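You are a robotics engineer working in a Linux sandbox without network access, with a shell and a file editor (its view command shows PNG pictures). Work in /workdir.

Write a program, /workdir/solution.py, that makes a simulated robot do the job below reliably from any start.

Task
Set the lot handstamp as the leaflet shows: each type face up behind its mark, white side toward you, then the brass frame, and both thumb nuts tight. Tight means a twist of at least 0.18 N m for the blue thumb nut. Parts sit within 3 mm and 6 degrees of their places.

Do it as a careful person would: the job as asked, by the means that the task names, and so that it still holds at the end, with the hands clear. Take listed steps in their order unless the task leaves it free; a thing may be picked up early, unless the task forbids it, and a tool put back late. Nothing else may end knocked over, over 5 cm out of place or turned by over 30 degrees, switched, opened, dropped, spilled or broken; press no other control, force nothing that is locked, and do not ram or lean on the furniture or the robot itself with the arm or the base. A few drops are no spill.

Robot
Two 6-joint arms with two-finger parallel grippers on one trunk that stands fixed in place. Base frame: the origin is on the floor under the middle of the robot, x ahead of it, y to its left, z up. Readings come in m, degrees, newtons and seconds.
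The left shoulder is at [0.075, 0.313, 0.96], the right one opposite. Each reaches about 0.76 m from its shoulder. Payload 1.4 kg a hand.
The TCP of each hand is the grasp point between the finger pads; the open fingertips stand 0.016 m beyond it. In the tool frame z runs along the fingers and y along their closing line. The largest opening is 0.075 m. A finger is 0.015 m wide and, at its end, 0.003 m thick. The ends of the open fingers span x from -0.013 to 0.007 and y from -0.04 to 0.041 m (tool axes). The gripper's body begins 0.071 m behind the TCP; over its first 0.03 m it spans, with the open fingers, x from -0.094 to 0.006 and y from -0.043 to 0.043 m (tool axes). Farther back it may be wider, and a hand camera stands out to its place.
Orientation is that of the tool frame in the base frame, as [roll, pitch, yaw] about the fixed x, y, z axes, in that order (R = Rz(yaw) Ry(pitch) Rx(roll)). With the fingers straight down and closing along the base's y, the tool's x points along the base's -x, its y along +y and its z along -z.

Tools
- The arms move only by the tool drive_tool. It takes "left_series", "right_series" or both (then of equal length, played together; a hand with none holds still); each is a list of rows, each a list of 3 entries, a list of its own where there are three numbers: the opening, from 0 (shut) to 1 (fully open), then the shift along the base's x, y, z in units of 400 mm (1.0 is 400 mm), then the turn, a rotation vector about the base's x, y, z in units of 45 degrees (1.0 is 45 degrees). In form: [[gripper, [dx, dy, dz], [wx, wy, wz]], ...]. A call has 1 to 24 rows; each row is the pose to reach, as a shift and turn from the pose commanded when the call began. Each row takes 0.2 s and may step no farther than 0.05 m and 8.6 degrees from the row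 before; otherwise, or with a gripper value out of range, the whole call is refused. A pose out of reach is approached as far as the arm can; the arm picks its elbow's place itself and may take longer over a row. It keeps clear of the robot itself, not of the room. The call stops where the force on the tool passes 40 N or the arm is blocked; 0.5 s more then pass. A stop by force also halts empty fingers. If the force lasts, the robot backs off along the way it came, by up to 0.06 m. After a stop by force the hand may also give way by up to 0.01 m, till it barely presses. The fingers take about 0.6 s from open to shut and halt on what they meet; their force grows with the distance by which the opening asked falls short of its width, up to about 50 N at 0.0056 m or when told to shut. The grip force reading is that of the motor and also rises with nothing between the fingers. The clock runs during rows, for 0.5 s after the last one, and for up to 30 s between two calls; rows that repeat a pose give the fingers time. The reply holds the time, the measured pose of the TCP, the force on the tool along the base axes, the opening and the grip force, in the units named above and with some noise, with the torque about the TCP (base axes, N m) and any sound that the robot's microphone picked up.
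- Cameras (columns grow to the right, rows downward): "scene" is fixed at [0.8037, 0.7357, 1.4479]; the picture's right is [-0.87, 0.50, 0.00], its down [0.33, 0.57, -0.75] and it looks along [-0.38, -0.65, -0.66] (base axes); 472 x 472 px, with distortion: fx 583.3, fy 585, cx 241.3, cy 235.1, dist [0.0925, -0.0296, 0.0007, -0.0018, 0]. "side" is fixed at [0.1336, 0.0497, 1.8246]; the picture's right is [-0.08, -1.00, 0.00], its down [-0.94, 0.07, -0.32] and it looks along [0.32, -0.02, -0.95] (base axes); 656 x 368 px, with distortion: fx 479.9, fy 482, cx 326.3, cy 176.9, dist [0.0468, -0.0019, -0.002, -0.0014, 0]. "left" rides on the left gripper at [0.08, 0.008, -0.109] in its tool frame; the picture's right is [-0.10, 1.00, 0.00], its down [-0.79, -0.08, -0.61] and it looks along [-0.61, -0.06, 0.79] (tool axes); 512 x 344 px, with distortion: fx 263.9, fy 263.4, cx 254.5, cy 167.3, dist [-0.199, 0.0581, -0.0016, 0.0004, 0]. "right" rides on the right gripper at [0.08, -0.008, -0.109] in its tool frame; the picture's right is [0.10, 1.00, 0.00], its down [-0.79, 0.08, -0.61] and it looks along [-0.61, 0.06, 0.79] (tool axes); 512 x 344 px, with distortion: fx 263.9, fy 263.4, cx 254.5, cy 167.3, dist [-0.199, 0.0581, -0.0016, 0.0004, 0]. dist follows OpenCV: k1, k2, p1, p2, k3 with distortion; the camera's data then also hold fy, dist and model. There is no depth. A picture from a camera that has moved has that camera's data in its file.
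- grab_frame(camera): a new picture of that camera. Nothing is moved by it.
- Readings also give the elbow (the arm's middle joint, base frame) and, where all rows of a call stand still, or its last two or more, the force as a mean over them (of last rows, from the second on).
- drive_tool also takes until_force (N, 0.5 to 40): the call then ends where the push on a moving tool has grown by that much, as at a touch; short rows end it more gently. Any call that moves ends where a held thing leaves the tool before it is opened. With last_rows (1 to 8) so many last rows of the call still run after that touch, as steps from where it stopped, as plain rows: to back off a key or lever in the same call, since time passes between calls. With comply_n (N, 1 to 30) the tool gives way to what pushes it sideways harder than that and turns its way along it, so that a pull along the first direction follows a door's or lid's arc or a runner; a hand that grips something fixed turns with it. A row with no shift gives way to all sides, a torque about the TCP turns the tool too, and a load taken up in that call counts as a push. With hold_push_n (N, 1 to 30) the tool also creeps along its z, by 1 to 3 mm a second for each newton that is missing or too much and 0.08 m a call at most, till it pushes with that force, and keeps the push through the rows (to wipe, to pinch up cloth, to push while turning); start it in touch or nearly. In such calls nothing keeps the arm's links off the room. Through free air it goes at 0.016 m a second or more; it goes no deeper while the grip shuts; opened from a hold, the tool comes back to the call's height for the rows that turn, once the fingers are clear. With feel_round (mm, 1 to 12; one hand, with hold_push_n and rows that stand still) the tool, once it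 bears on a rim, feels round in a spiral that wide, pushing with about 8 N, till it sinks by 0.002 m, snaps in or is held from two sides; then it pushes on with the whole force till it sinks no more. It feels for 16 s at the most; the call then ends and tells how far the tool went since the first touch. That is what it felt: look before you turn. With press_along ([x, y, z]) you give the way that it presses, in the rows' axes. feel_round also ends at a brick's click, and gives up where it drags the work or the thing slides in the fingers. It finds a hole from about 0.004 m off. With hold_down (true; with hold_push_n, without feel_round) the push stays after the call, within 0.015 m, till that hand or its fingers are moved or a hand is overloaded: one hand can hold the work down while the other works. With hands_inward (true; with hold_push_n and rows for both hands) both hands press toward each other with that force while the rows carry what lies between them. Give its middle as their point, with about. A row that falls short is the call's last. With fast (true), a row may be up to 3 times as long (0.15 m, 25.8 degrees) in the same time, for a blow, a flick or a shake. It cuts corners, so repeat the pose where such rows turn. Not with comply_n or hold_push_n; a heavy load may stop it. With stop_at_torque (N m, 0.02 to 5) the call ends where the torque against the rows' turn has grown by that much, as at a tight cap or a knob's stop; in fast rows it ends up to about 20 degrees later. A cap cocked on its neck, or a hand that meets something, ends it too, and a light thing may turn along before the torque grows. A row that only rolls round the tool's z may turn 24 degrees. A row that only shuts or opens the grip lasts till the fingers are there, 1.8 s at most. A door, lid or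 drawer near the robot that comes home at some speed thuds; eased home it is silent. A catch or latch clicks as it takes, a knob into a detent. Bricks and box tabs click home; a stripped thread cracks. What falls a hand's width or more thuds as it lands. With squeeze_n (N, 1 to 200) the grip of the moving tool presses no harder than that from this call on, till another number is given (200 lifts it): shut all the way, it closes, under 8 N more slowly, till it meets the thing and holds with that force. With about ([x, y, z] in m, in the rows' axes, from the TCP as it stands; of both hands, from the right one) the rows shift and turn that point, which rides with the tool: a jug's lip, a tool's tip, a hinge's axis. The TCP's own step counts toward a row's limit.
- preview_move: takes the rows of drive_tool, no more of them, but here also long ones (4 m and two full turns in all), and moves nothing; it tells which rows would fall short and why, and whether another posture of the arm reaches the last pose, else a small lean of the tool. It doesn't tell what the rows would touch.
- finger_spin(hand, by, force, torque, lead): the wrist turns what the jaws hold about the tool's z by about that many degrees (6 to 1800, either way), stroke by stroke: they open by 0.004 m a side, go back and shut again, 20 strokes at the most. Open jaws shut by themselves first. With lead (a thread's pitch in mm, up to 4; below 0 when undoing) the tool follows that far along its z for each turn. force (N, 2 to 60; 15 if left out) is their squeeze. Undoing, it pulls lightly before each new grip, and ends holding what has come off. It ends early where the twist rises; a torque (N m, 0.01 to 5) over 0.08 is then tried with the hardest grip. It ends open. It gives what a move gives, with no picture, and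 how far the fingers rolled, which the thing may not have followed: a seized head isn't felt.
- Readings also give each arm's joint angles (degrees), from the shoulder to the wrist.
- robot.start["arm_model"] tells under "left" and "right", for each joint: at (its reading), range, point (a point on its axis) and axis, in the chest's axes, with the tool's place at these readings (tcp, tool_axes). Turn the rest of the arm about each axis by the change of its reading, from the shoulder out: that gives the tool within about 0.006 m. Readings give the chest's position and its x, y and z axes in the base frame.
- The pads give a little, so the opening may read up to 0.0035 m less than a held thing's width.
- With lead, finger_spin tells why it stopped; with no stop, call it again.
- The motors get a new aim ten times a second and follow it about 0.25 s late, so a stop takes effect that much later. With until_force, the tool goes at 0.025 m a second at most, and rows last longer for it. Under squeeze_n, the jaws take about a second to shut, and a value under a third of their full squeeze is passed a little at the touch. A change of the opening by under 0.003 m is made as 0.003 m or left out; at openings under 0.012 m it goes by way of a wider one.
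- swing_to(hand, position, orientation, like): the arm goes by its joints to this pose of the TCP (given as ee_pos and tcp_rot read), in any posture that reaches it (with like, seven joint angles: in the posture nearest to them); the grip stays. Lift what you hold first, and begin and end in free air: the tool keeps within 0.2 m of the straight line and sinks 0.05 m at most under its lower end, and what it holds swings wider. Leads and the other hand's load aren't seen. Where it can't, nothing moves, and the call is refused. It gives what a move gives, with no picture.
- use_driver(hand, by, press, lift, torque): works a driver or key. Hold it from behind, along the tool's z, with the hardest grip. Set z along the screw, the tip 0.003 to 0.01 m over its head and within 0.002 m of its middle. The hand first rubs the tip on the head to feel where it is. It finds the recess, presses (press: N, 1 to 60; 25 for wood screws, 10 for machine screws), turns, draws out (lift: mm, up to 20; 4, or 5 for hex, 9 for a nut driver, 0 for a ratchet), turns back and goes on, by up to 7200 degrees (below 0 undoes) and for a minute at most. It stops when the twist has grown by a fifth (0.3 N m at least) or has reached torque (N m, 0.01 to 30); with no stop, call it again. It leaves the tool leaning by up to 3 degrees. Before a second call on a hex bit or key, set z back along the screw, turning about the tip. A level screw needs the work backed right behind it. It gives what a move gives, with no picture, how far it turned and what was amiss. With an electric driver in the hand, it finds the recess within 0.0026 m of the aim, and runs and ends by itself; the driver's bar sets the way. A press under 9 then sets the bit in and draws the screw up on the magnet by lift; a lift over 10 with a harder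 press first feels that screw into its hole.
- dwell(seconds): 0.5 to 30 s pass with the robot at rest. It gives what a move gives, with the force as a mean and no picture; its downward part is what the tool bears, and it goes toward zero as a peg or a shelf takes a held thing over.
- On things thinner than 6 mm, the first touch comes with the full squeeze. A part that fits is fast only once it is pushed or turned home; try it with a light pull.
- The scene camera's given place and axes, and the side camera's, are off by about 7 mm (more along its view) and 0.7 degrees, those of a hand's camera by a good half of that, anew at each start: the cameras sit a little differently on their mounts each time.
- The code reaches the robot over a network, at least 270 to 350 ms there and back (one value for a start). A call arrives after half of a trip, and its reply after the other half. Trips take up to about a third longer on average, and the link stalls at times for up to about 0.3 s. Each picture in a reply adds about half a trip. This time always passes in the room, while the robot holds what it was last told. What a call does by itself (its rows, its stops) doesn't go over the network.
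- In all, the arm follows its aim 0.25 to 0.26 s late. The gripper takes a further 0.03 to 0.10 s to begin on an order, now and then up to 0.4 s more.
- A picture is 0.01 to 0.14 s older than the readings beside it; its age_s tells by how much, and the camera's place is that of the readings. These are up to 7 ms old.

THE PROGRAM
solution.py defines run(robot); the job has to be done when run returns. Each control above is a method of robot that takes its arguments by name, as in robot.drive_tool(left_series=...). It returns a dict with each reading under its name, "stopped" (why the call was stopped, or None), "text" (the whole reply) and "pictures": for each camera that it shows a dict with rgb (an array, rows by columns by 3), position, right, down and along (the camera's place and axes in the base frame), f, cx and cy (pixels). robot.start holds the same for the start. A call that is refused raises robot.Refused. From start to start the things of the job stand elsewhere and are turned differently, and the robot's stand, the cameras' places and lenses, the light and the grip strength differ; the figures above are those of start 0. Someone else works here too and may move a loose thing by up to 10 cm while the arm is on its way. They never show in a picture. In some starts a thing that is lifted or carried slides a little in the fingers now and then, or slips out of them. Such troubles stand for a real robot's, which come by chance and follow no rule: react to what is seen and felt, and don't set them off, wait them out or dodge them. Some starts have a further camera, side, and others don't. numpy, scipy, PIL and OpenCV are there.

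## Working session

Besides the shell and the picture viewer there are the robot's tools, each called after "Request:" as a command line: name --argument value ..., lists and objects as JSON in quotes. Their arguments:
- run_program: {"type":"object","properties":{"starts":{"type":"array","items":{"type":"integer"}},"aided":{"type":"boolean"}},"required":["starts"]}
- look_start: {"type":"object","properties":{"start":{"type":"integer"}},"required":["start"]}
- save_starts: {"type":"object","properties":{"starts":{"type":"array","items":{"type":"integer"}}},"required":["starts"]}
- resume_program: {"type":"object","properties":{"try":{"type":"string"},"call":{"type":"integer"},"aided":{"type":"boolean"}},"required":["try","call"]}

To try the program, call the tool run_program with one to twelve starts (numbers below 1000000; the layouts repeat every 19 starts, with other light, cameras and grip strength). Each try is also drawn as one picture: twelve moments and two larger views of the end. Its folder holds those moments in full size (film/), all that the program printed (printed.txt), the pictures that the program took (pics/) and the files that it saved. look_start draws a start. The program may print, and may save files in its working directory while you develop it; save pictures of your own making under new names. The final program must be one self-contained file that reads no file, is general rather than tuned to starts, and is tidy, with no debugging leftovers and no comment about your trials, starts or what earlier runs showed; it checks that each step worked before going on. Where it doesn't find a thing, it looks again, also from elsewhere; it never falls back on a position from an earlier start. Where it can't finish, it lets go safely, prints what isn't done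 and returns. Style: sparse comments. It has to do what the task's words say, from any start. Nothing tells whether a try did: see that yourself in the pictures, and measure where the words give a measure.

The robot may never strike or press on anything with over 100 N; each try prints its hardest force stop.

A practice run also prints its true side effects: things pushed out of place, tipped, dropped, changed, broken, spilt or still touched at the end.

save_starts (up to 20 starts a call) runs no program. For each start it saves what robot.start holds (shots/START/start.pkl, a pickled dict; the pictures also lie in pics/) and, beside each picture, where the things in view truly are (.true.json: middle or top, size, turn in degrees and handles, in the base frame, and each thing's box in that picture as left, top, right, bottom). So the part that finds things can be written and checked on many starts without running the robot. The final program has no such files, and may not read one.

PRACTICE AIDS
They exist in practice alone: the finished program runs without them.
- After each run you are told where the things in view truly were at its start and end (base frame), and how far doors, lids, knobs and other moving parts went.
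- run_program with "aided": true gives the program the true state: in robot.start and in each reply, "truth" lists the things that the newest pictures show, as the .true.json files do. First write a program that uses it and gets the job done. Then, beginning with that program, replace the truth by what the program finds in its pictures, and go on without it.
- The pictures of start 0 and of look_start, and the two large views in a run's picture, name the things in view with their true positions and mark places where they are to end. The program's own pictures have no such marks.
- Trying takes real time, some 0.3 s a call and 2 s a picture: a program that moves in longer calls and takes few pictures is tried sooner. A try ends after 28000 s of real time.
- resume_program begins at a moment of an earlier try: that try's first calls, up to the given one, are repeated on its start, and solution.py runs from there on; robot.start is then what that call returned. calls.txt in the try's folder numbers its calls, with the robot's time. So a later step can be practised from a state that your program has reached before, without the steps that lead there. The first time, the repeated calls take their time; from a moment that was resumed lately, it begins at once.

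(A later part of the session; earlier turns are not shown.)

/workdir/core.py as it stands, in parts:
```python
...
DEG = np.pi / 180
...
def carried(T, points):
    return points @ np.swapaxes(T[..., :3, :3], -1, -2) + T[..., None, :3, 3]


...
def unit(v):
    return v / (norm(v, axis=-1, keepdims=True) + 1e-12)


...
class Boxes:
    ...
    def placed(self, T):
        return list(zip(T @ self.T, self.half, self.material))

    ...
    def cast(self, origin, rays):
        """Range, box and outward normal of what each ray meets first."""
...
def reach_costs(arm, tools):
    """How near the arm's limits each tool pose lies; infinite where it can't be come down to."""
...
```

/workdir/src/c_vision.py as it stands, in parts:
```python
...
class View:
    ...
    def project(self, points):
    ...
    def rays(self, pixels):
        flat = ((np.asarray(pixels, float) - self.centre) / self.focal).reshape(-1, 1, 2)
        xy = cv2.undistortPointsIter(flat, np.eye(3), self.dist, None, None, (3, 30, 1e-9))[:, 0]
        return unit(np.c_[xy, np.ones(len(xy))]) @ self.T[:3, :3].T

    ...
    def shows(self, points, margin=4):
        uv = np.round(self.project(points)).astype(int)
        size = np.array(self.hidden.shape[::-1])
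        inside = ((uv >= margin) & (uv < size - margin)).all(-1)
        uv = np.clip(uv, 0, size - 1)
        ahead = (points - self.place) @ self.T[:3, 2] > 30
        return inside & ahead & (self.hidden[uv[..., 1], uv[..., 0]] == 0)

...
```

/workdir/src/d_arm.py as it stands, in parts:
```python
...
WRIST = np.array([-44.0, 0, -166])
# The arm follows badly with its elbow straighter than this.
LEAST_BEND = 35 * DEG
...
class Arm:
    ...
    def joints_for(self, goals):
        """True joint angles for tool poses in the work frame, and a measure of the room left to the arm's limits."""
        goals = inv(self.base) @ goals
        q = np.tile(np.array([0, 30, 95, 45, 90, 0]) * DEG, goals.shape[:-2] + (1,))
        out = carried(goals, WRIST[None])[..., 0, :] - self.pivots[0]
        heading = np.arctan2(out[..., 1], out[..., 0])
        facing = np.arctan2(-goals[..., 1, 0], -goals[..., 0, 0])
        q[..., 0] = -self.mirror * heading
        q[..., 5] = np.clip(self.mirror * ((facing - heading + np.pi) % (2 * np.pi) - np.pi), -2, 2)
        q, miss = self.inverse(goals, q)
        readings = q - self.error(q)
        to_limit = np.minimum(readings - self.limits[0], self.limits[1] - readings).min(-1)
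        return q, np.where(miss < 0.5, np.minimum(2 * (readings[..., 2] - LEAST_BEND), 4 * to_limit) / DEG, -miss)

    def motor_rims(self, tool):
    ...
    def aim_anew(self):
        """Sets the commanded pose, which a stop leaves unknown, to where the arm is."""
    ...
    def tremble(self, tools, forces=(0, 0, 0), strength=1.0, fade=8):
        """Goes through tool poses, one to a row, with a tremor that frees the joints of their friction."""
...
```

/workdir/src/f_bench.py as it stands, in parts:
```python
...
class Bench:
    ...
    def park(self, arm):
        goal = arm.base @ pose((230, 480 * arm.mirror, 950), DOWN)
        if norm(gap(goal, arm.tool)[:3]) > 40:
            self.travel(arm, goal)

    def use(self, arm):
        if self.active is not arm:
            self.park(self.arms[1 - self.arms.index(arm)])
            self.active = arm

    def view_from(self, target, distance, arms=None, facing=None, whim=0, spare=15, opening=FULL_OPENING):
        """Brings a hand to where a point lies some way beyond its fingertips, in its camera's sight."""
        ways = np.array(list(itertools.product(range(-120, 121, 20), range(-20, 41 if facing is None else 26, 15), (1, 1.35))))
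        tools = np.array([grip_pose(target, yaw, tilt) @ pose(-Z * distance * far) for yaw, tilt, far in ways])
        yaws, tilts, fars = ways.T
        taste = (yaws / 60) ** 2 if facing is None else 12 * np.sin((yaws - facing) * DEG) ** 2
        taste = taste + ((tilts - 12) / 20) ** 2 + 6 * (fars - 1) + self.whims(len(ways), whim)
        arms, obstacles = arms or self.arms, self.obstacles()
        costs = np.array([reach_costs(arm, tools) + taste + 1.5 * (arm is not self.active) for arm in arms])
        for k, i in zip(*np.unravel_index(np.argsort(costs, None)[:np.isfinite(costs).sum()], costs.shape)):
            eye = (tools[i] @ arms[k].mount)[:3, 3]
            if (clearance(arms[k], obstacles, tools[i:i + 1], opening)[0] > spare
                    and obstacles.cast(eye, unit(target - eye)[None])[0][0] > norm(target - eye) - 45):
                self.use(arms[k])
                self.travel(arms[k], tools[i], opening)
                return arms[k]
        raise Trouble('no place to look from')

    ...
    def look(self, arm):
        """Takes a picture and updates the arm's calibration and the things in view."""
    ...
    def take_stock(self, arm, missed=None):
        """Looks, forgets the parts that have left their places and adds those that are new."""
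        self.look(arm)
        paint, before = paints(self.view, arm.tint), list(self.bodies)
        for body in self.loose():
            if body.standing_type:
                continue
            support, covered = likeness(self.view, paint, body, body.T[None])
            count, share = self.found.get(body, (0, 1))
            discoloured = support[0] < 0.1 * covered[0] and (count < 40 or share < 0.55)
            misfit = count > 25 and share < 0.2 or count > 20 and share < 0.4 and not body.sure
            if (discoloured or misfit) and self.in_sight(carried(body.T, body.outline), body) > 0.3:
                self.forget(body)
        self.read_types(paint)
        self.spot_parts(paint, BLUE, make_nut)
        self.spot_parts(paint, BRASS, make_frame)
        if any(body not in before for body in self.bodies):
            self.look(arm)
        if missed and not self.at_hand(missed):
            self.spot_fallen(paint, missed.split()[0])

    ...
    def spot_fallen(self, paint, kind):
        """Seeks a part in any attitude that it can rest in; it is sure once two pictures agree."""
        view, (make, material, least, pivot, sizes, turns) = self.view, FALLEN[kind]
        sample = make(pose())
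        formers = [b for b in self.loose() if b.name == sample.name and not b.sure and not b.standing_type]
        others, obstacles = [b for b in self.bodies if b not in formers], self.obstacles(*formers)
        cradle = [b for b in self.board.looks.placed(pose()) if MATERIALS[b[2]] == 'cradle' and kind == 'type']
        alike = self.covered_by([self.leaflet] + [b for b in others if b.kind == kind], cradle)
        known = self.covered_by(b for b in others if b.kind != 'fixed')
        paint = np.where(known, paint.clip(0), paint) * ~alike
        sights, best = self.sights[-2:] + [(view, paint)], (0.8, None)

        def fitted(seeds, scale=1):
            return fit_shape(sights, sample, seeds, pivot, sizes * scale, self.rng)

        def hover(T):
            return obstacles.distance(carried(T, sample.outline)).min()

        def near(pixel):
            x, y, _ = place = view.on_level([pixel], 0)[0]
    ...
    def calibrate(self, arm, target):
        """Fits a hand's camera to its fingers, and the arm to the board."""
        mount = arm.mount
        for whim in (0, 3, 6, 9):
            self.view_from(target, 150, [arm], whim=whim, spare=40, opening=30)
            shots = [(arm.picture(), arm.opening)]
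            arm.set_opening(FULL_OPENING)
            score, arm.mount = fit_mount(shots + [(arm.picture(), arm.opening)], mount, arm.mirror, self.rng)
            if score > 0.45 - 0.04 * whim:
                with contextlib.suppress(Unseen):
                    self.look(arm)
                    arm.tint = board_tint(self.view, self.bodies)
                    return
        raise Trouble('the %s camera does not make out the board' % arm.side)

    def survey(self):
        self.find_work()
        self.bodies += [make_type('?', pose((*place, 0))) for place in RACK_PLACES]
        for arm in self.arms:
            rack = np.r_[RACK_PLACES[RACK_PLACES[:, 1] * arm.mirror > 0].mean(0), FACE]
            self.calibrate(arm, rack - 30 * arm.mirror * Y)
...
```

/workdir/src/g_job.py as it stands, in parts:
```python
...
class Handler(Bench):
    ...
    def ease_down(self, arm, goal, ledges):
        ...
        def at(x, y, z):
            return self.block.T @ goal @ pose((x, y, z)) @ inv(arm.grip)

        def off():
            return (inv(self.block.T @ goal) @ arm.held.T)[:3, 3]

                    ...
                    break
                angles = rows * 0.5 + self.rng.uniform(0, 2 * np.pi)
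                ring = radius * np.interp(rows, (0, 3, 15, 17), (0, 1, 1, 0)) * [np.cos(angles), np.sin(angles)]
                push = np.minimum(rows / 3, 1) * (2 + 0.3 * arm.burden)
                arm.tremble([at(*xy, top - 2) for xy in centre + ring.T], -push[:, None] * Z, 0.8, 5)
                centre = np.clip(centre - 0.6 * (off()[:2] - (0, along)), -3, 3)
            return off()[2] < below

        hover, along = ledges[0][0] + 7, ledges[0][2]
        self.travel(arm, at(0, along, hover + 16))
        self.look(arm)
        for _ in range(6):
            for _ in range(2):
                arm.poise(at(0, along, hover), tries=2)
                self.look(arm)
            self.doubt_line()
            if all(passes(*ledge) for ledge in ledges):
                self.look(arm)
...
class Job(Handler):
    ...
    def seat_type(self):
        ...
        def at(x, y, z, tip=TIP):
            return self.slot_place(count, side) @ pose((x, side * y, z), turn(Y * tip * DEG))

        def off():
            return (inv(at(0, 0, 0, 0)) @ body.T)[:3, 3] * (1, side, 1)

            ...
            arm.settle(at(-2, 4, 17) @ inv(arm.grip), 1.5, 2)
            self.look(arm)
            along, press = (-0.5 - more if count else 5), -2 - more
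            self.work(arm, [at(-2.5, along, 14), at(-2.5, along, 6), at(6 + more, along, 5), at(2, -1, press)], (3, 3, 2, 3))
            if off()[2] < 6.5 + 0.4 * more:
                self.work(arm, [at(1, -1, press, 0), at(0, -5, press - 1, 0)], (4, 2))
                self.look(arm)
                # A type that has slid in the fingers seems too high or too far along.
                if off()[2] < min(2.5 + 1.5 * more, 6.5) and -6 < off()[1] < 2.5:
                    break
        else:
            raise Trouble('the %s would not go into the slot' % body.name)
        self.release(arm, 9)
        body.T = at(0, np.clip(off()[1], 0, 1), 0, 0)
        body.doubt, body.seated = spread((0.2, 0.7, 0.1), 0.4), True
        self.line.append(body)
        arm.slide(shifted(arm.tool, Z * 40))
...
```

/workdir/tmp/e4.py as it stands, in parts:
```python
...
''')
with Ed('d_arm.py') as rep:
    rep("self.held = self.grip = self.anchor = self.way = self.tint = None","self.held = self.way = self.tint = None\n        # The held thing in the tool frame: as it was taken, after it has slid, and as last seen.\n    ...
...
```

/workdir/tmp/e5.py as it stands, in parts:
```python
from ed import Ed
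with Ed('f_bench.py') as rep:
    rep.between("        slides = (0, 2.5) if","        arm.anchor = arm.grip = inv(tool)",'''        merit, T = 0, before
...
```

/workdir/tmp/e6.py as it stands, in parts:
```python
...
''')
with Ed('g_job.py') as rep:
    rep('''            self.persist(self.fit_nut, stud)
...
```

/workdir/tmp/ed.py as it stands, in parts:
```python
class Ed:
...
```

```bash
cd /workdir; cp -r src tmp/src_bak_0450; grep -n "tremble\|would not go on\|k2[0-9][0-9] " runs/057_start222/trace.txt | grep -B30 -m1 "would not go on" | cut -c1-200 | tail -32; cat src/c_vision2.py | sed -n 1,125p
```

```text
605:     tremble push [0.6 93.4 41.2 | 0.2 0.1 0.1] F[3.2, 0.1, -0.7] M[-0.02, 0.01, -0.06] o24.4 f23
606:     tremble push [0.5 93.5 41.3 | 0.1 -0.0 0.2] F[2.5, -0.6, -1.2] M[0.05, 0.04, 0.03] o24.4 f23
607:     tremble push [0.3 93.5 41.4 | 0.1 0.3 0.3] F[2.0, 0.0, -2.0] M[-0.13, -0.21, -0.01] o24.4 f24
608:     tremble push [0.4 93.3 41.2 | 0.0 0.1 0.3] F[1.9, 0.8, -1.1] M[-0.15, -0.17, -0.07] o24.4 f24
609:     tremble  [-0.4 94.1 43.0 | 0.2 0.5 0.2] F[0.6, 0.2, -6.6] M[0.25, -0.04, 0.08] o24.4 f24
610:    k246 l t1742 0.56 [1.3 0.4 -0.6 | -0.2 -0.0 0.2] block:56/159 nut:100/29 held [0.7 94.2 42.4 | 0.1 0.4 0.1]  TRUE[-1.8 -1.2 -1.9] y-52 t0/0
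611:    k247 l t1750 0.56 [0.1 0.4 -0.5 | -0.1 0.2 0.1] block:56/164 3:100/1 nut:100/28 held [0.7 94.1 42.5 | 0.1 0.3 0.1]  TRUE[-1.7 -1.1 -1. ] y-52 t1/0
612:     tremble push [0.8 94.0 40.4 | -0.1 0.2 0.4] F[2.1, 0.7, -2.8] M[-0.13, -0.13, 0.04] o24.4 f23
613:    k248 l t1759 0.58 [0.3 0.2 1.2 | 0.1 -0.0 -0.0] block:50/157 3:74/4 nut:100/29 held [1.0 94.3 41.6 | -0.1 0.3 0.3]  TRUE[-2.1 -1.3 -2.1] y-52 t0/0
614:     tremble  [0.5 93.8 43.6 | 0.3 0.2 0.1] F[0.1, 0.7, -5.5] M[0.19, 0.0, -0.02] o24.4 f24
615:    k249 l t1770 0.52 [0.6 0.3 -1.0 | -0.3 0.1 0.2] block:61/157 3:83/6 nut:100/29 held [0.9 94.1 42.8 | 0.2 0.4 0.3]  TRUE[-1.9 -1.1 -1.3] y-52 t1/0
616:    k250 l t1778 0.49 [0.6 0.1 -0.6 | -0.2 0.1 0.1] block:55/151 3:79/5 nut:100/28 held [0.9 94.1 42.9 | 0.1 0.5 0.2]  TRUE[-2.  -1.1 -0.4] y-52 t1/0
617:    k251 l t1782 0.64 [0.9 0.1 2.2 | 0.0 -0.2 -0.1] block:52/151 3:79/5 nut:100/29 held [1.3 94.6 42.4 | -0.2 0.0 0.2]  TRUE[-2.3 -1.6 -2.9] y-52 t0/0
618:     tremble  [1.0 94.6 43.7 | 0.2 -0.1 0.3] F[0.5, 1.0, -4.9] M[0.06, -0.1, 0.03] o24.4 f24
619:    k252 l t1793 0.57 [0.2 0.7 -1.1 | -0.1 0.1 0.1] block:53/151 3:66/6 nut:100/29 held [1.2 94.3 42.6 | 0.2 0.2 0.2]  TRUE[-2.2 -1.3 -1.1] y-52 t0/0
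620:    k253 l t1800 0.61 [0.5 0.3 -0.0 | -0.1 0.0 0.0] block:61/158 3:100/4 nut:100/30 held [1.1 94.2 42.7 | 0.2 0.2 0.1]  TRUE[-2.2 -1.2 -1.2] y-52 t0/0
621:     tremble push [1.0 94.1 40.9 | -0.1 -0.0 0.4] F[3.4, 1.0, -2.3] M[-0.04, 0.12, -0.01] o24.4 f23
622:     tremble push [0.9 93.6 41.0 | 0.1 -0.1 0.4] F[2.2, 1.6, 0.1] M[-0.08, 0.05, 0.02] o24.4 f24
623:     tremble push [0.7 93.6 41.0 | 0.2 -0.3 0.4] F[-0.2, 2.7, -2.4] M[0.01, 0.0, 0.02] o24.4 f24
624:     tremble push [0.5 93.5 41.1 | 0.5 -0.1 0.3] F[0.4, 2.4, -2.4] M[0.04, 0.02, 0.05] o24.4 f24
625:     tremble push [0.8 93.4 41.2 | 0.4 -0.4 0.3] F[1.9, 0.8, -1.6] M[0.01, 0.1, -0.03] o24.4 f23
626:     tremble  [0.4 93.9 42.5 | 0.4 0.0 0.0] F[0.5, 1.4, -6.4] M[0.2, -0.1, 0.0] o24.4 f24
627:    k254 l t1842 0.62 [0.9 1.0 0.6 | -0.1 -0.1 0.1] block:53/151 3:100/5 nut:100/29 held [1.4 94.5 43.2 | -0.1 0.1 0.2]  TRUE[-2.4 -1.6 -2.7] y-52 t0/0
628:    k255 l t1849 0.65 [-0.2 0.2 0.2 | 0.1 0.0 -0.1] block:50/149 3:83/6 nut:100/31 held [1.3 94.5 42.8 | 0.1 0.1 0.3]  TRUE[-2.3 -1.5 -3.3] y-52 t0/0
629:     tremble push [0.8 94.1 41.5 | -0.0 0.1 0.3] F[-0.6, 2.8, -1.9] M[0.0, 0.01, 0.01] o24.4 f24
630:     tremble push [1.1 93.6 41.7 | 0.2 -0.1 0.3] F[3.1, 0.7, 0.0] M[-0.04, 0.07, 0.02] o24.4 f24
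631:     tremble push [1.0 93.5 41.6 | 0.3 -0.2 0.4] F[2.6, 1.5, -1.4] M[-0.03, 0.09, 0.01] o24.4 f23
632:     tremble push [0.1 93.2 42.0 | 0.3 -0.4 0.2] F[-0.2, 2.5, -3.1] M[0.01, 0.02, 0.03] o24.4 f24
633:     tremble push [0.2 93.2 41.8 | 0.4 -0.3 0.3] F[-0.1, 2.8, -3.4] M[0.03, -0.05, 0.02] o24.4 f23
634:     tremble  [0.7 93.5 42.3 | 0.4 -0.0 0.1] F[0.9, 1.7, -6.2] M[0.17, -0.06, 0.0] o24.4 f24
635:>> Trouble: the nut would not go on
# ----------------------------------------------------------------- finding

def camera_pose(picture):
    axes = np.transpose([picture[k] for k in ('right', 'down', 'along')])
    return pose(np.array(picture['position']) * 1000, Rotation.from_matrix(axes).as_matrix())


def red_spots(view, distance, most):
    """Pixels of the small red patches that may be type faces about that far away."""
    r, g, b = np.moveaxis(np.log(view.smooth + 10), -1, 0)
    scale = view.focal[0] / distance
    red = cv2.GaussianBlur(r - g - 0.35 * np.maximum(g - b, 0), (0, 0), max(3 * scale, 1))
    size = int(12 * scale) * 2 + 1
    rise = cv2.morphologyEx(red, cv2.MORPH_TOPHAT, np.ones((2 * size + 1,) * 2))
    peak = (rise >= cv2.dilate(rise, np.ones((size, size)))) & (rise > 0.1) & (view.hidden == 0)
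    rows, columns = np.nonzero(peak & (red > np.median(red) + 0.08))
    return np.c_[columns, rows][np.argsort(-rise[rows, columns])[:most]].astype(float)


def find_board(view, level=750):
    """How many rack places a picture shows filled, and the work frame that this gives."""
    pixels = red_spots(view, (view.place[2] - level) / max(-view.T[2, 2], 0.4), 50)
    if len(pixels) < 4:
        return 0, None
    spots = (view.on_level(pixels, level) - view.place)[:, :2] @ (1, 1j)
    places = RACK_PLACES @ (1, 1j)
    a, b = np.nonzero(np.triu(np.abs(places - places[:, None]) > 80))
    scale = (spots - spots[:, None])[..., None] / (places[b] - places[a])
    i, k, pair = np.nonzero((np.abs(np.abs(scale) - 1) < 0.15) & (np.abs(np.angle(scale)) < 30 * DEG))
    if not len(i):
        return 0, None
    guesses = spots[i, None] + scale[i, k, pair][:, None] * (places - places[a[pair], None])
    misses = np.abs(guesses[..., None] - spots)
    best = np.maximum(1 - (misses.min(2) / 14) ** 2, 0).sum(1).argmax()
    filled = misses[best].min(1) < 10
    scale, middle = np.polyfit(places[filled], spots[misses[best].argmin(1)[filled]], 1)
    origin = view.place + np.array([middle.real, middle.imag, level - view.place[2]]) / abs(scale) - FACE * Z
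    both_sides = np.ptp(RACK_PLACES[filled, 1]) > 300
    return filled.sum() * (1 if both_sides else 0.6), yawed(origin, np.angle(scale) / DEG)


def camera_guesses(view, doubt, marks, most=8):
    """Camera poses that put some expected type faces onto red patches."""
    expected, spots, guesses = view.T, red_spots(view, 250, 20), []
    marks = marks[view.shows(marks, -60)]
    if not len(spots) or not len(marks):
        return []
    uv = view.project(marks)
    rates = []
    for step in np.diag([0.1] * 3 + [1e-3] * 3):
        view.T = nudged(expected, step)
        rates.append((view.project(marks) - uv) / step.sum())
    view.T, J = expected, np.stack(rates, -1)
    for first in itertools.product(range(len(marks)), range(len(spots))):
        step, C, merit, pair, free = np.zeros(6), doubt, 0, first, np.ones((len(marks), len(spots)), bool)
        while True:
            miss = spots - (uv + J @ step)[:, None]
            S = inv(J @ C @ np.swapaxes(J, 1, 2) + 9 * np.eye(2))
            surprise = np.where(free, np.einsum('mni,mij,mnj->mn', miss, S, miss), np.inf)
            m, n = pair or np.unravel_index(surprise.argmin(), surprise.shape)
            if surprise[m, n] > 14:
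                break
            gain = C @ J[m].T @ S[m]
            step, C, merit = step + gain @ miss[m, n], C - gain @ J[m] @ C, merit + 14 - surprise[m, n]
            pair, free[m], free[:, n] = None, False, False
        if merit:
            guesses.append((-round(merit, 1), len(guesses), nudged(expected, step)))
    return [T for _, _, T in sorted({g[0]: g for g in guesses}.values())[:most]]


def board_tint(view, bodies):
    """The logarithms of the lit board's colour in a camera."""
    scene = Boxes([b for body in bodies for b in body.looks.placed(body.T)])
    rows, columns = (8 * index for index in np.nonzero(view.hidden[::8, ::8] == 0))
    reach, first, normal = scene.cast(view.place, view.rays(np.c_[columns, rows]))
    on_board = np.isfinite(reach) & (scene.material[first] == MATERIALS.index('board')) & (normal[:, 2] > 0.7)
    logs = np.log(view.smooth[rows[on_board], columns[on_board]] + 10)
    return np.median(logs[logs.mean(1) >= np.median(logs.mean(1))], 0)


def paints(view, tint):
    """How much each pixel looks like each material of the parts, from -1 to 1."""
    r, g, b = np.moveaxis(np.log(view.smooth + 10) - tint, -1, 0)
    level = (r + g + b) / 3
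    around = cv2.morphologyEx(level, cv2.MORPH_CLOSE, np.ones((61, 61)))
    red = (r - g - 0.35 * np.maximum(g - b, 0) - 0.25) / 0.15
    glare = np.minimum((view.smooth[..., :2].min(-1) - 235) / 15, 0.25)
    blue, brass = (b - g - 0.42) / 0.15, np.maximum((g - b - 0.5) / 0.1, glare)
    cool = cv2.GaussianBlur(b - r, (0, 0), 1.3)
    dark = np.minimum.reduce([(-0.9 - level) / 0.3, (around - level - 0.5) / 0.2, (cool + 0.03) / 0.12]).clip(max=0.7)
    sheen = np.minimum((-0.2 - level) / 0.3, (cool - 0.2) / 0.1)
    black = np.minimum(np.maximum(dark, sheen), -blue).clip(max=1)
    white = np.minimum((level + 1.1) / 0.3, (b - g - 0.03) / 0.06)
    maps = {'type': black, 'label': white, 'red': red, 'unsure': np.maximum(red, black - 0.55), 'nut': blue,
            'hole': blue, 'brass': brass}
    return np.clip([maps.get(material, 0 * r) for material in MATERIALS], -1, 1)


def likeness(view, paint, body, poses):
    """For each pose, the pixels that speak for a body there less those against, and all that it covers."""
    points, normals, materials = body.skin
    placed = carried(poses, points)
    sight = view.place - placed
    facing = (normals @ np.swapaxes(poses[:, :3, :3], 1, 2) * sight).sum(-1)
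    pixels = np.maximum(facing, 0) / norm(sight, axis=-1) ** 3 * view.focal[0] ** 2 * view.shows(placed, 1)
    uv = np.clip(np.round(view.project(placed)).astype(int), 0, np.array(paint.shape[:0:-1]) - 1)
    return (pixels * paint[materials, uv[..., 1], uv[..., 0]]).sum(1), pixels.sum(1)


def fit_shape(sights, body, seeds, pivot, sizes, rng):
    """Seeks the pose that is most like some painted views. Seeds and steps are those of a point of the body."""
    poses, back = np.array(seeds), pose(-pivot)
    for shrink in (1, 1, 0.6, 0.35, 0.2, 0.1, 0):
        support, covered = np.sum([likeness(*sight, body, poses @ back) for sight in sights], 0)
        k = support.argmax()
        steps = np.vstack([np.zeros(6), rng.normal(0, shrink, (60, 6)) * sizes])
        poses = poses[k] @ np.array([nudged(np.eye(4), step) for step in steps])
    return support[k], support[k] / (covered[k] + 1), poses[0] @ back


def patches(mask, least):
    """The middle pixels of a mask's patches, the largest first."""
    joined = cv2.morphologyEx(mask.astype(np.uint8), cv2.MORPH_CLOSE, np.ones((3, 3)))
    stats = cv2.connectedComponentsWithStats(joined)[2][1:]
    return [s[:2] + (s[2:4] - 1) / 2 for s in sorted(stats, key=lambda s: -s[4]) if s[4] >= least]
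```

```bash
cd /workdir; sed -n 1,260p src/b_model.py
```

```text
# ------------------------------------------------------------------- model

LINE = 'LOT47293'
PITCH, TYPE_WIDTH, SLOT_END = 14.2, 13.8, 56.8
SLOT_FLOOR, BLOCK_TOP, STUD_TOP, STUD_Y = 16.0, 25.0, 43.0, 94.0
TYPE_TOP, FACE, FRAME_THICK, NUT_THICK = 33.5, 34.7, 8.0, 13.0
TABLE = -12.0
RACKS = [(-45, 1), (17, 1), (-45, -1)]
RACK_PLACES = np.array([(x, side * y) for x, side in RACKS for y in (173, 217, 261, 305)], float)
LEVELS = (0, TABLE, 12, SLOT_FLOOR, BLOCK_TOP, BLOCK_TOP + FRAME_THICK)
NUT, FRAME, UNREAD = 'nut', 'frame', 'type ?'

# Strokes of the type faces, as (y, x) pairs.
GLYPHS = {
    'L': [[(-4.3, 5.6), (-4.3, -5.8), (4.1, -5.8)]],
    'O': [[(-2.2, 5.8), (2.2, 5.8), (4.3, 3.5), (4.3, -3.5), (2.2, -5.8), (-2.2, -5.8), (-4.3, -3.5),
           (-4.3, 3.5), (-2.2, 5.8)]],
    'T': [[(-4.1, 5.8), (4.1, 5.8)], [(0, 5.8), (0, -5.6)]],
    'E': [[(4.1, 5.8), (-4.3, 5.8), (-4.3, -5.8), (4.1, -5.8)], [(-4.3, 0.2), (1.8, 0.2)]],
    'F': [[(4.1, 5.8), (-4.3, 5.8), (-4.3, -5.6)], [(-4.3, 0.2), (1.8, 0.2)]],
    '1': [[(-3.1, 3.1), (0, 5.8), (0, -5.8)], [(-3.2, -5.8), (3.2, -5.8)]],
    '2': [[(-4.3, 3.5), (-2.2, 5.8), (2.2, 5.8), (4.3, 3.5), (4.3, 1.5), (-4.3, -5.8), (4.1, -5.8)]],
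    '3': [[(-4.1, 5.8), (4.3, 5.8), (-0.4, 0.9), (2.4, 0.7), (4.3, -1.3), (4.3, -3.5), (2.2, -5.8), (-4.1, -5.8)]],
    '4': [[(2.2, -5.6), (2.2, 5.8), (-4.3, -2.2), (4.2, -2.2)]],
    '5': [[(4.1, 5.8), (-4.3, 5.8), (-4.3, 0.9), (2.2, 0.9), (4.3, -1.2), (4.3, -3.5), (2.2, -5.8), (-4.1, -5.8)]],
    '7': [[(-4.1, 5.8), (4.3, 5.8), (-1.7, -5.6)]],
    '9': [[(4.3, -0.6), (-2.2, -0.6), (-4.3, 1.4), (-4.3, 3.5), (-2.2, 5.8), (2.2, 5.8), (4.3, 3.5), (4.3, -2.3),
           (1.8, -5.8), (-2.6, -5.8)]],
}

# Rough colours of upward faces and of flanks.
COLOURS = {
    'table': [(200, 175, 100), (200, 175, 100)], 'board': [(175, 167, 142), (135, 120, 85)],
    'type': [(36, 38, 42), (28, 30, 33)], 'label': [(200, 200, 195), (200, 200, 195)],
    'red': [(200, 70, 45), (150, 45, 30)], 'metal': [(150, 155, 162), (125, 120, 95)],
    'wood': [(135, 100, 72), (115, 84, 55)], 'rail': [(160, 128, 95), (115, 88, 62)],
    'cradle': [(68, 76, 86), (25, 27, 30)], 'paper': [(215, 215, 212), (200, 202, 198)],
    'brass': [(140, 108, 22), (125, 85, 12)], 'nut': [(32, 64, 150), (26, 53, 125)],
    'hole': [(12, 24, 60), (12, 24, 60)], 'unsure': [(85, 92, 100), (85, 92, 100)],
}
MATERIALS = list(COLOURS)
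TABLE_TOP, UNSURE, METAL, BLACK, RED, BRASS, BLUE = map(
    MATERIALS.index, ('table', 'unsure', 'metal', 'type', 'red', 'brass', 'nut'))
LOG_COLOURS = np.log(np.array(list(COLOURS.values()), float))
CORNERS = np.array(list(itertools.product((-1, 1), repeat=3)), float)
BOX_EDGES = np.array([(i, j) for i in range(8) for j in range(i) if bin(i ^ j).count('1') == 1])


def box(xs, ys, zs, material='unsure', T=np.eye(4)):
    """A box from its spans; a single number stands for a span of plus and minus that."""
    spans = np.array([(-s, s) if np.isscalar(s) else s for s in (xs, ys, zs)], float)
    return T @ pose(spans.mean(1)), np.abs(np.diff(spans)[:, 0]) / 2, MATERIALS.index(material)


def prism(radius, sides, zs, material, place=(0, 0, 0)):
    return [box(radius, radius * np.tan(np.pi / sides), zs, material, yawed(place, a))
            for a in np.arange(0, 180, 360 / sides)]


class Boxes:
    def __init__(self, boxes):
        self.T, self.half, self.material = (np.array(column) for column in zip(*boxes))

    def __len__(self):
        return len(self.T)

    def placed(self, T):
        return list(zip(T @ self.T, self.half, self.material))

    def around(self, point, reach):
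        """The boxes near a point, and those that are large."""
        near = norm(np.maximum(np.abs(self.origins(point)) - self.half, 0), axis=1) < reach
        keep = near | (self.half.max(1) > 130)
        return Boxes(zip(self.T[keep], self.half[keep], self.material[keep]))

    def local(self, vectors):
        axes = self.T[:, :3, :3].transpose(1, 0, 2).reshape(3, -1).astype(np.float32)
        return (vectors.astype(np.float32) @ axes).reshape(len(vectors), len(self), 3)

    def origins(self, point):
        return np.einsum('mji,mj->mi', self.T[:, :3, :3], point - self.T[:, :3, 3]).astype(np.float32)

    def cast(self, origin, rays):
        """Range, box and outward normal of what each ray meets first."""
        d = self.local(rays)
        rate = 1 / np.where(np.abs(d) < 1e-9, np.float32(1e-9), d)
        middle, reach = -self.origins(origin) * rate, np.abs(rate) * self.half.astype(np.float32)
        lo, hi = middle - reach, middle + reach
        enter = np.maximum(np.maximum(lo[..., 0], lo[..., 1]), lo[..., 2])
        leave = np.minimum(np.minimum(hi[..., 0], hi[..., 1]), hi[..., 2])
        enter = np.where((enter <= leave) & (enter > 0), enter, np.inf)
        each, first = np.arange(len(rays)), enter.argmin(1)
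        axis = lo[each, first].argmax(1)
        return enter[each, first], first, -self.T[first, :3, axis] * np.sign(d[each, first, axis])[:, None]

    def distance(self, points):
        """Signed distance from each point to the nearest box."""
        d = np.abs(self.local(points) + self.origins(np.zeros(3))) - self.half.astype(np.float32)
        deepest = np.maximum(np.maximum(d[..., 0], d[..., 1]), d[..., 2])
        d = np.maximum(d, 0) ** 2
        return (np.sqrt(d[..., 0] + d[..., 1] + d[..., 2]) + np.minimum(deepest, 0)).min(1)

    def tops(self, points):
        """Height of the highest of these upright boxes under or over each point."""
        inside = (np.abs(self.local(points) + self.origins(np.zeros(3))) < self.half)[..., :2].all(-1)
        return np.where(inside, self.T[:, 2, 3] + self.half[:, 2], -np.inf).max(1)

    def skin(self, spacing):
        """Points on the outside, their outward normals as long as their areas, and their materials."""
        rows = []
        for T, half, material in zip(self.T, self.half, self.material):
            counts = np.ceil(2 * half / spacing)
            axes = [(2 * np.arange(n) + 1 - n) * h / n for n, h in zip(counts, half)]
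            for k, s in itertools.product(range(3), (-1, 1)):
                points = carried(T, np.array(list(itertools.product(*axes[:k], [s * half[k]], *axes[k + 1:]))))
                normal = s * T[:3, k] * np.prod(np.delete(2 * half / counts, k))
                rows += [(*point, *normal, material) for point in points]
        rows = np.array(rows)
        rows = rows[self.distance(rows[:, :3] + 0.1 * unit(rows[:, 3:6])) > 0.05]
        return rows[:, :3], rows[:, 3:6], rows[:, 6].astype(int)


class Body:
    """A rigid thing: how it looks, what it fills, and where it is believed to be."""

    def __init__(self, name, kind, looks, solid, T, doubt):
        self.name, self.kind = name, kind
        self.looks, self.solid = Boxes(looks), Boxes(solid)
        self.T, self.doubt = T, doubt
        self.holder = None
        self.seated = self.sure = False
        self.print_edges = np.empty((0, 2, 3))

    def skin(self):
        return self.looks.skin(5 if self.kind == 'frame' else 2.5)

    def outline(self):
        """Points along the edges, in the body's own frame."""
        ends = carried(self.solid.T, self.solid.half[:, None] * CORNERS)[:, BOX_EDGES].reshape(-1, 2, 3)
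        points = np.vstack([np.linspace(a, b, int(norm(b - a) / 10) + 2) for a, b in ends])
        return points[np.unique(np.round(points / 4), axis=0, return_index=True)[1]]

    @property
    def middle(self):
        return carried(self.T, self.outline).mean(0)

    @property
    def standing_type(self):
        return self.kind == 'type' and self.T[2, 2] > 0.9

    def poses_alike(self):
        step = {'type': 360, 'frame': 180, 'nut': 30}[self.kind]
        return self.T @ np.array([yawed((0, 0, 0), yaw) for yaw in range(0, 360, step)])

    def attitudes(self):
        """The ways a type may lie, as poses over a point of the ground under its middle."""
        for R in (turn(vector * DEG) for vector in (90 * X, -90 * X, 99.3 * Y, -99.3 * Y)):
            points = self.outline @ R.T
            yield pose(-np.r_[(points.min(0) + points.max(0))[:2] / 2, points[:, 2].min()], R)


def make_board():
    looks = [box((-200, 500), (-340, 800), (-50, TABLE), 'table'),
             box((-75.5, 207), 329, (TABLE, 0), 'board')]
    for s in (-1, 1):
        looks += [box(33.4, (s * 113.2, s * 120.8), (0, 10), 'cradle'),
                  box((85.5, 143.5), (s * 80 - 218, s * 80 - 208), (0, 12), 'rail')]
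        looks += [box((k * 26, k * 33.4), (s * 83.3, s * 113.2), (0, 10), 'cradle') for k in (-1, 1)]
        looks += [box((x + s * 12.7, x + s * 17.8), (k * 158, k * 320), (0, 3), 'rail') for x, k in RACKS]
    carton = box((25, 400), (368, 800), (TABLE, 185))
    return Body('board', 'fixed', looks, looks + [carton], pose(), spread(0.01, 0.002))


def make_leaflet():
    sheet = box((0, 3), (-92, 328.5), (0, 297), 'paper', pose((66.5, 0, 2), turn(Y * 15 * DEG)))
    looks = [sheet, box((71.5, 200), (-92, 328.5), (0, 4)), box((65.5, 70.5), (-92, 328.5), (0, 0.7))]
    return Body('leaflet', 'fixed', looks, [sheet, box((110, 205), (-92, 328.5), (0, 170))],
                pose(), spread((0.7, 0.7, 0.3), 0.15))


def make_block():
    top = (SLOT_FLOOR, BLOCK_TOP - 0.2)
    solid = [box(24.5, 111.5, (0, SLOT_FLOOR), 'wood')]
    looks = [box((-22.8, -12.4), 57, (top[1], BLOCK_TOP), 'paper')]
    for s in (-1, 1):
        solid += [box((s * 12.4, s * 24), 110.4, top, 'metal'),
                  box(12.4, (s * 56.8, s * 110.4), top, 'metal')]
        solid += prism(2.6, 8, (top[1], STUD_TOP), 'unsure', (0, s * STUD_Y, 0))
        looks += [box((s * 12.38, s * 12.4), 56.8, top, 'wood'), box(12.4, (s * 56.78, s * 56.8), top, 'wood')]
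    return Body('block', 'fixed', solid + looks, solid, pose(), spread((0.5, 0.5, 0.05), (0.02, 0.02, 0.2)))


def make_type(glyph, T):
    foot = box(12, 6.9, (0, 9), 'type')
    looks = [foot, box(8, 6.9, (9, TYPE_TOP), 'type'), box((-8.15, -8), 6.1, (17.7, 32.4), 'label')]
    if glyph not in GLYPHS:
        looks.append(box(7, 5.4, (TYPE_TOP, 35.3)))
    for stroke in GLYPHS.get(glyph, []):
        for (y0, x0), (y1, x1) in zip(stroke, stroke[1:]):
            looks.append(box((-0.7, np.hypot(x1 - x0, y1 - y0) + 0.7), 0.9, (TYPE_TOP, 35.3), 'red',
                             yawed((x0, y0, 0), np.arctan2(y1 - y0, x1 - x0) / DEG)))
    solid = [foot, box(8, 6.9, (9, TYPE_TOP)), box(7, 5.4, (TYPE_TOP, 35.5))]
    doubt = spread((1.5, 1.5, 0.1), (0.2, 0.2, 3)) if T[2, 2] > 0.9 else spread((1.5, 1.5, 0.7), 3)
    return Body('type ' + glyph, 'type', looks, solid, T, doubt)


def make_frame(T):
    solid = []
    for s in (-1, 1):
        solid += [box((s * 9, s * 20), 110.4, (0, FRAME_THICK), 'brass'),
                  box(9, (s * 57.3, s * 110.4), (0, FRAME_THICK), 'brass')]
    if T[2, 2] < 0:
        T = T @ pose(FRAME_THICK * Z, turn(Y * np.pi))
    T = T @ yawed((0, 0, 0), 180 * (T[1, 1] < 0))
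    doubt = spread((2, 2, 0.05), (0.1, 0.05, 1.5)) if T[2, 2] > 0.99999 else spread((2, 2, 0.1), (0.3, 2.5, 1.5))
    return Body(FRAME, 'frame', solid, solid, T, doubt)


def make_nut(T):
    solid = prism(13, 12, (3, NUT_THICK), 'nut') + prism(6, 8, (0, 3), 'unsure')
    looks = solid + prism(2.7, 8, (12, NUT_THICK + 0.02), 'hole')
    doubt = spread((2, 2, 0.15), (0.3, 0.3, 5)) if T[2, 2] > 0.99999 else spread((2, 2, 0.5), 4)
    return Body(NUT, 'nut', looks, solid, T, doubt)


# For seeking a fallen part: its maker, its telling material, the least patch of that, the point which such
# a patch shows, the steps of the search, and groups of attitudes to begin from.
FALLEN = {
    'frame': (make_frame, BRASS, 400, 0 * Z, np.r_[4, 16, 4, 4 * DEG, 10 * DEG, 4 * DEG],
              [[pose(y * Y, turn(Y * roll * DEG)) for y in (-40, 0, 40)] for roll in (0, 30, 60, 90)]),
    'type': (functools.partial(make_type, '?'), UNSURE, 12, 20 * Z, np.r_[2.5, 2.5, 3, 7 * DEG, 7 * DEG, 7 * DEG],
             [[pose(axes=turn(Y * tilt * DEG)) @ yawed(z * Z, spin) for spin in (0, 90, 180, 270) for z in (-14, -6, 2)]
              for tilt in (0, 55, 95, 180)]),
    'nut': (make_nut, BLUE, 60, 9 * Z, np.r_[2, 2, 2, 8 * DEG, 8 * DEG, 0],
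            [[pose(axes=turn(Y * tilt * DEG))] for tilt in (10, 40)]),
}

# A finger's outline in the tool frame: x, thickness outward from its pad, z.
FINGER_OUTLINES = np.array([
    [(6.1, 24.8, -53.7), (5.9, 7.5, -11.5), (5.6, 2.9, 16.3), (4.2, 0.7, 17.6), (-7.3, 0, 14.5),
     (-44, 1.7, -28.2)],
    [(5.8, 23.1, -49.1), (5.6, 7.5, -11.4), (5.5, 2.6, 16.3), (4.6, 0.1, 16.5), (-8.1, -0.2, 13.8),
     (-43.9, 1.5, -28.4)]])
# Sections across a finger: z, least x, thickness.
FINGER_SECTIONS = np.array([(16, -6.5, 2.7), (-12, -30, 7.5), (-29, -44, 14.5), (-54, -66, 25),
                            (-71, -80, 25)], float)


def finger_points(opening, levels, spacing):
    points = []
    for z in levels:
        back, thick = (np.interp(-z, -FINGER_SECTIONS[:, 0], FINGER_SECTIONS[:, k]) for k in (1, 2))
        for x in np.linspace(back, 6, int(np.ceil((6 - back) / spacing)) + 1):
            points += [(x, s * (opening / 2 + t), z) for s in (-1, 1) for t in (0, thick)]
    return np.array(points)


@functools.cache
```

```bash
cd /workdir; sed -n 1,62p src/c_vision.py; cat tmp/b3.py; cat tmp/b1.py | head -40
```

```text
# ------------------------------------------------------------------ vision

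CONTRAST = np.array([[1 / 3, 1 / 3, 1 / 3], [2.5, 0, -2.5], [-2, 4, -2]])


class View:
    """A picture of a hand camera, with that camera's pose T."""

    def __init__(self, picture, T):
        self.T = T
        self.rgb = np.asarray(picture['rgb'])
        self.smooth = cv2.GaussianBlur(self.rgb.astype(np.float32), (0, 0), 0.5)
        self.focal = np.array([picture['f'], picture.get('fy', picture['f'])], float)
        self.centre = np.array([picture['cx'], picture['cy']], float)
        self.dist = np.array(picture.get('dist', np.zeros(5)), float)
        self.hidden = np.zeros(self.rgb.shape[:2], np.uint8)

    @property
    def place(self):
        return self.T[:3, 3]

    def project(self, points):
        p = (points - self.place) @ self.T[:3, :3]
        xy = p[..., :2] / np.maximum(p[..., 2:], 1)
        xy = xy / np.maximum(norm(xy, axis=-1, keepdims=True) / 3, 1)
        x, y = xy[..., 0], xy[..., 1]
        k1, k2, p1, p2, k3 = self.dist
        r = x * x + y * y
        g = 1 + r * (k1 + r * (k2 + r * k3))
        return np.stack([x * g + 2 * p1 * x * y + p2 * (r + 2 * x * x),
                         y * g + 2 * p2 * x * y + p1 * (r + 2 * y * y)], -1) * self.focal + self.centre

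    def rays(self, pixels):
        flat = ((np.asarray(pixels, float) - self.centre) / self.focal).reshape(-1, 1, 2)
        xy = cv2.undistortPointsIter(flat, np.eye(3), self.dist, None, None, (3, 30, 1e-9))[:, 0]
        return unit(np.c_[xy, np.ones(len(xy))]) @ self.T[:3, :3].T

    def on_level(self, pixels, z):
        rays = self.rays(pixels)
        return self.place + rays * ((z - self.place[2]) / np.minimum(rays[:, 2], -1e-3))[:, None]

    def shows(self, points, margin=4):
        uv = np.round(self.project(points)).astype(int)
        size = np.array(self.hidden.shape[::-1])
        inside = ((uv >= margin) & (uv < size - margin)).all(-1)
        uv = np.clip(uv, 0, size - 1)
        ahead = (points - self.place) @ self.T[:3, 2] > 30
        return inside & ahead & (self.hidden[uv[..., 1], uv[..., 0]] == 0)

    def hide_hand(self, tool, opening):
        fingers = finger_points(opening, np.linspace(16.5, -71, 22), 6)
        palm = np.array(list(itertools.product(np.linspace(-94, 6, 9), np.linspace(-60, 60, 9), (-64, -100))))
        near = [fingers[(fingers[:, 1] * s > 0) & (np.abs(fingers[:, 2] - z) < 6.5)]
                for s in (-1, 1) for z in np.arange(12, -70, -7)]
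        for points in near + [palm]:
            hull = cv2.convexHull(np.round(self.project(carried(tool, points))).astype(np.int32))
            cv2.fillConvexPoly(self.hidden, hull, 1)
        self.hidden = cv2.dilate(self.hidden, np.ones((5, 5), np.uint8))

    def sample(self, uv, image=None):
        uv = uv.astype(np.float32)
        return cv2.remap(self.smooth if image is None else image, uv[..., 0], uv[..., 1], cv2.INTER_CUBIC,
# b3.py runs/X...: replay lying-type searches
exec(open('/workdir/tmp/b1.py').read().rsplit('if __name__',1)[0])
ims=[]
for run in sys.argv[1:]:
    for n,c,t,ks in seqs(run):
        prev=[];sights=[];res=[];t0=time.time();row=[]
        for k in ks[:8]:
            j,arm,p=load(f'{run}/{k}.pkl'); j.bodies=[b for b in j.bodies if not(b.kind=='type' and not b.standing_type)]; j.look(arm); j.bodies+=prev; j.sights=sights
            j.spot_fallen(paints(j.view,arm.tint),'type'); old=prev; prev=[b for b in j.loose() if b.name==UNREAD and not b.standing_type]; sights=j.sights
            v=j.view; u=v.project(c[None])[0]
            im=cv2.resize(cv2.getRectSubPix((255*(v.rgb[:,:,::-1]/255)**.7).astype(np.uint8),(90,90),tuple(u)),None,fx=2,fy=2,interpolation=cv2.INTER_CUBIC)
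            if not prev or prev==old: res.append('-')
            else:
                b=prev[0]; res.append('%.0f/%.0f(%.2f)%s'%(norm(carried(b.T,17.6*Z[None])[0]-c),np.degrees(np.arccos(b.T[2,2]))-t,j.merit,'!'*int(b.sure)))
                ends=carried(b.T,carried(b.solid.T[:2],b.solid.half[:2,None]*CORNERS)[:,BOX_EDGES].reshape(-1,3))
                for a,e in ((v.project(ends)-u+45)*2*16).astype(int).reshape(-1,2,2): cv2.line(im,tuple(a-8),tuple(e-8),(0,255,0) if b.sure else (0,255,255),1,cv2.LINE_AA,4)
                if b.sure: prev=[];sights=[]
            row.append(im[::-1,::-1])
        ims.append(np.hstack(row+[row[0]*0]*(8-len(row))))
        print(run[5:8],ks[0],n,c,t,' '.join(res),'%.0fs'%(time.time()-t0),flush=True)
cv2.imwrite('tmp/v.png',np.vstack(ims))
import re,glob
exec(open('/workdir/tmp/relook.py').read().rsplit('if __name__',1)[0])
def seqs(run,word='type'):
    out=[];k=None;last=None
    for l in open(run+'/trace.txt'):
        m=re.match(r'    (k\d+) ',l)
        if m: k=m[1]
        m=re.search(r'spot %s.*TRUE (\w+)(\[[^]]*\]) y(-?\d+) t(\d+)'%word,l)
        if m:
            c=np.array(m[2][1:-1].split(),float)
            if last is None or norm(c-last)>3: out.append((m[1],c,int(m[4]),[])); last=c
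            p=pickle.load(open(f'{run}/{k}.pkl','rb')); v=View(p['pic'],p['T']); v.hide_hand(p['tool'],p['opening'])
            if v.shows(c[None],10)[0] and norm(c-v.place)<350: out[-1][3].append(k)
    return out
if __name__=='__main__':
    ims=[]
    for run in sorted(glob.glob('runs/056*')):
        for n,c,t,ks in seqs(run):
            print(run,n,c,t,len(ks),ks[:8])
            row=[]
            for k in (ks*4)[:4]:
                j,arm,p=load(f'{run}/{k}.pkl'); j.look(arm); v=j.view; pa=paints(v,arm.tint); u=v.project(c[None])[0]
                a=(255*(v.rgb[:,:,::-1]/255)**.7).astype(np.uint8); b=(np.dstack([pa[MATERIALS.index('label')],pa[BLACK],pa[RED]]).clip(0)*255).astype(np.uint8)
                row+=[cv2.resize(cv2.getRectSubPix(x,(100,100),tuple(u))[::-1,::-1],None,fx=1.8,fy=1.8) for x in (a,b)]
            ims.append(np.hstack(row))
    cv2.imwrite('tmp/v.png',np.vstack(ims))
```

```bash
cd /workdir; cat > tmp/e1.py <<'E'
from ed import Ed
with Ed('c_vision.py') as rep:
    rep("""        self.hidden = np.zeros(self.rgb.shape[:2], np.uint8)
""","""        self.hidden = np.zeros(self.rgb.shape[:2], np.uint8)
        self.depths = np.full(self.hidden.shape, np.inf)
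""")
    rep("""    def sample(self, uv, image=None):""","""    def hide_behind(self, boxes):
        rows, columns = np.mgrid[:self.hidden.shape[0]:2, :self.hidden.shape[1]:2]
        reach = boxes.cast(self.place, self.rays(np.c_[columns.ravel(), rows.ravel()]))[0]
        self.depths = cv2.resize(reach.reshape(rows.shape), self.hidden.shape[::-1], interpolation=cv2.INTER_NEAREST)

    def sample(self, uv, image=None):""")
with Ed('c_vision2.py') as rep:
    rep("""    pixels = np.maximum(facing, 0) / norm(sight, axis=-1) ** 3 * view.focal[0] ** 2 * view.shows(placed, 1)
    uv = np.clip(np.round(view.project(placed)).astype(int), 0, np.array(paint.shape[:0:-1]) - 1)
""","""    uv = np.clip(np.round(view.project(placed)).astype(int), 0, np.array(paint.shape[:0:-1]) - 1)
    far = norm(sight, axis=-1)
    shown = view.shows(placed, 1) & (far < view.depths[uv[..., 1], uv[..., 0]] + 12)
    pixels = np.maximum(facing, 0) / far ** 3 * view.focal[0] ** 2 * shown
""")
with Ed('f_bench.py') as rep:
    rep("""        paint = np.where(known, paint.clip(0), paint) * ~alike
""","""        paint = np.where(known, paint.clip(0), paint) * ~alike
        view.hide_behind(Boxes(self.block.solid.placed(self.block.T)))
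""")
    rep("""            self.park(self.arms[1 - self.arms.index(arm)])
""","""            self.park(self.arms[1 - self.arms.index(arm)])
            # A stop of the other arm also changes what this one is commanded.
            arm.aim_anew()
""")
    rep("""        costs = np.array([reach_costs(arm, tools) + taste + 1.5 * (arm is not self.active) for arm in arms])
        for k, i in zip(*np.unravel_index(np.argsort(costs, None)[:np.isfinite(costs).sum()], costs.shape)):
            eye = (tools[i] @ arms[k].mount)[:3, 3]
            if (""","""        eyes = np.array([(tools @ arm.mount)[:, :3, 3] for arm in arms])
        costs = np.array([reach_costs(arm, tools) + taste + 1.5 * (arm is not self.active) for arm in arms])
        block = Boxes(self.block.solid.placed(self.block.T))
        costs += [10 * np.isfinite(block.cast(target, unit(places - target))[0]) for places in eyes]
        for k, i in zip(*np.unravel_index(np.argsort(costs, None)[:np.isfinite(costs).sum()], costs.shape)):
            eye = eyes[k, i]
            if (""")
with Ed('d_arm.py') as rep:
    rep("""# The arm follows badly""","""# Points of the hand, and how far ahead they have to stay of the robot's middle to clear its chest.
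GUARDS, CHEST, CHEST_TOP = np.array([(0, 0, 0), (-34, 0, -63), (52, 0, -138)]), np.array([204, 236, 194]), 890
# The arm follows badly""")
    rep("""        return q, np.where(miss < 0.5, np.minimum(2 * (readings[..., 2] - LEAST_BEND), 4 * to_limit) / DEG, -miss)
""","""        guards = carried(goals, GUARDS)
        to_chest = (guards[..., 0] - CHEST + 3 * np.maximum(guards[..., 2] - CHEST_TOP, 0)).min(-1)
        room = np.minimum.reduce([2 * (readings[..., 2] - LEAST_BEND) / DEG, 4 * to_limit / DEG, 2 * to_chest])
        return q, np.where(miss < 0.5, room, -miss)
""")
with Ed('g_job.py') as rep:
    rep("""        hover, along = ledges[0][0] + 7, ledges[0][2]
""","""        def rise(height):
            arm.tremble([at(0, 0, z) for z in np.linspace(off()[2], height, 8)], strength=0.7, fade=4)
            return off()[2]

        hover, along = ledges[0][0] + 7, ledges[0][2]
""")
    rep("""                self.look(arm)
                if off()[2] < ledges[-1][1] + 1:
                    return
            arm.tremble([at(0, 0, z) for z in np.linspace(off()[2], hover + 2, 12)], strength=0.7, fade=4)
""","""                with contextlib.suppress(Unseen):
                    self.look(arm)
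                if off()[2] < ledges[-1][1] + 1:
                    return
            height = off()[2]
            if rise(height + 5) < height + 2.2 and arm.held.kind == 'nut':
                # The thread has caught it.
                rise(height)
                return
            rise(hover + 2)
""")
    rep("-6 < off()[1] < 2.5:","-6 < off()[1] < 2.5 + more:")
E
PYTHONPATH=tmp python tmp/e1.py; ./mk.sh; timeout 550 python tmp/b3.py runs/057_start205 runs/057_start219
```

```text
057 k018 3 [-35. 234.  10.] 102 - 1/-3(1.30) 0/-1(1.43)! 16s
057 k027 3 [-54.  -1.   7.] 90 36/79(1.51) 1/-1(1.46) 1/-1(1.25)! 26s
057 k052 9 [-182.  306.    6.] 180 - 4/-15(1.47) - 0/-0(1.29) - - 0/-0(1.39)! - 34s
057 k027 9 [-90. 149.  -5.] 90 14/-32(1.50) 7/1(0.84) 2/-6(1.15) - 1/-0(1.30)! 46s
057 k040 9 [-54. -40.   7.] 90 - 21/63(1.33) 12/-15(1.00) 6/-1(1.06) 1/-1(1.21) 2/-1(1.16)! 32s
057 k106 T [45. -5.  7.] 90 44/78(0.99) 27/-3(0.90) 6/-19(0.94) 14/-19(0.83) 9/-12(0.83) - - - 73s
```

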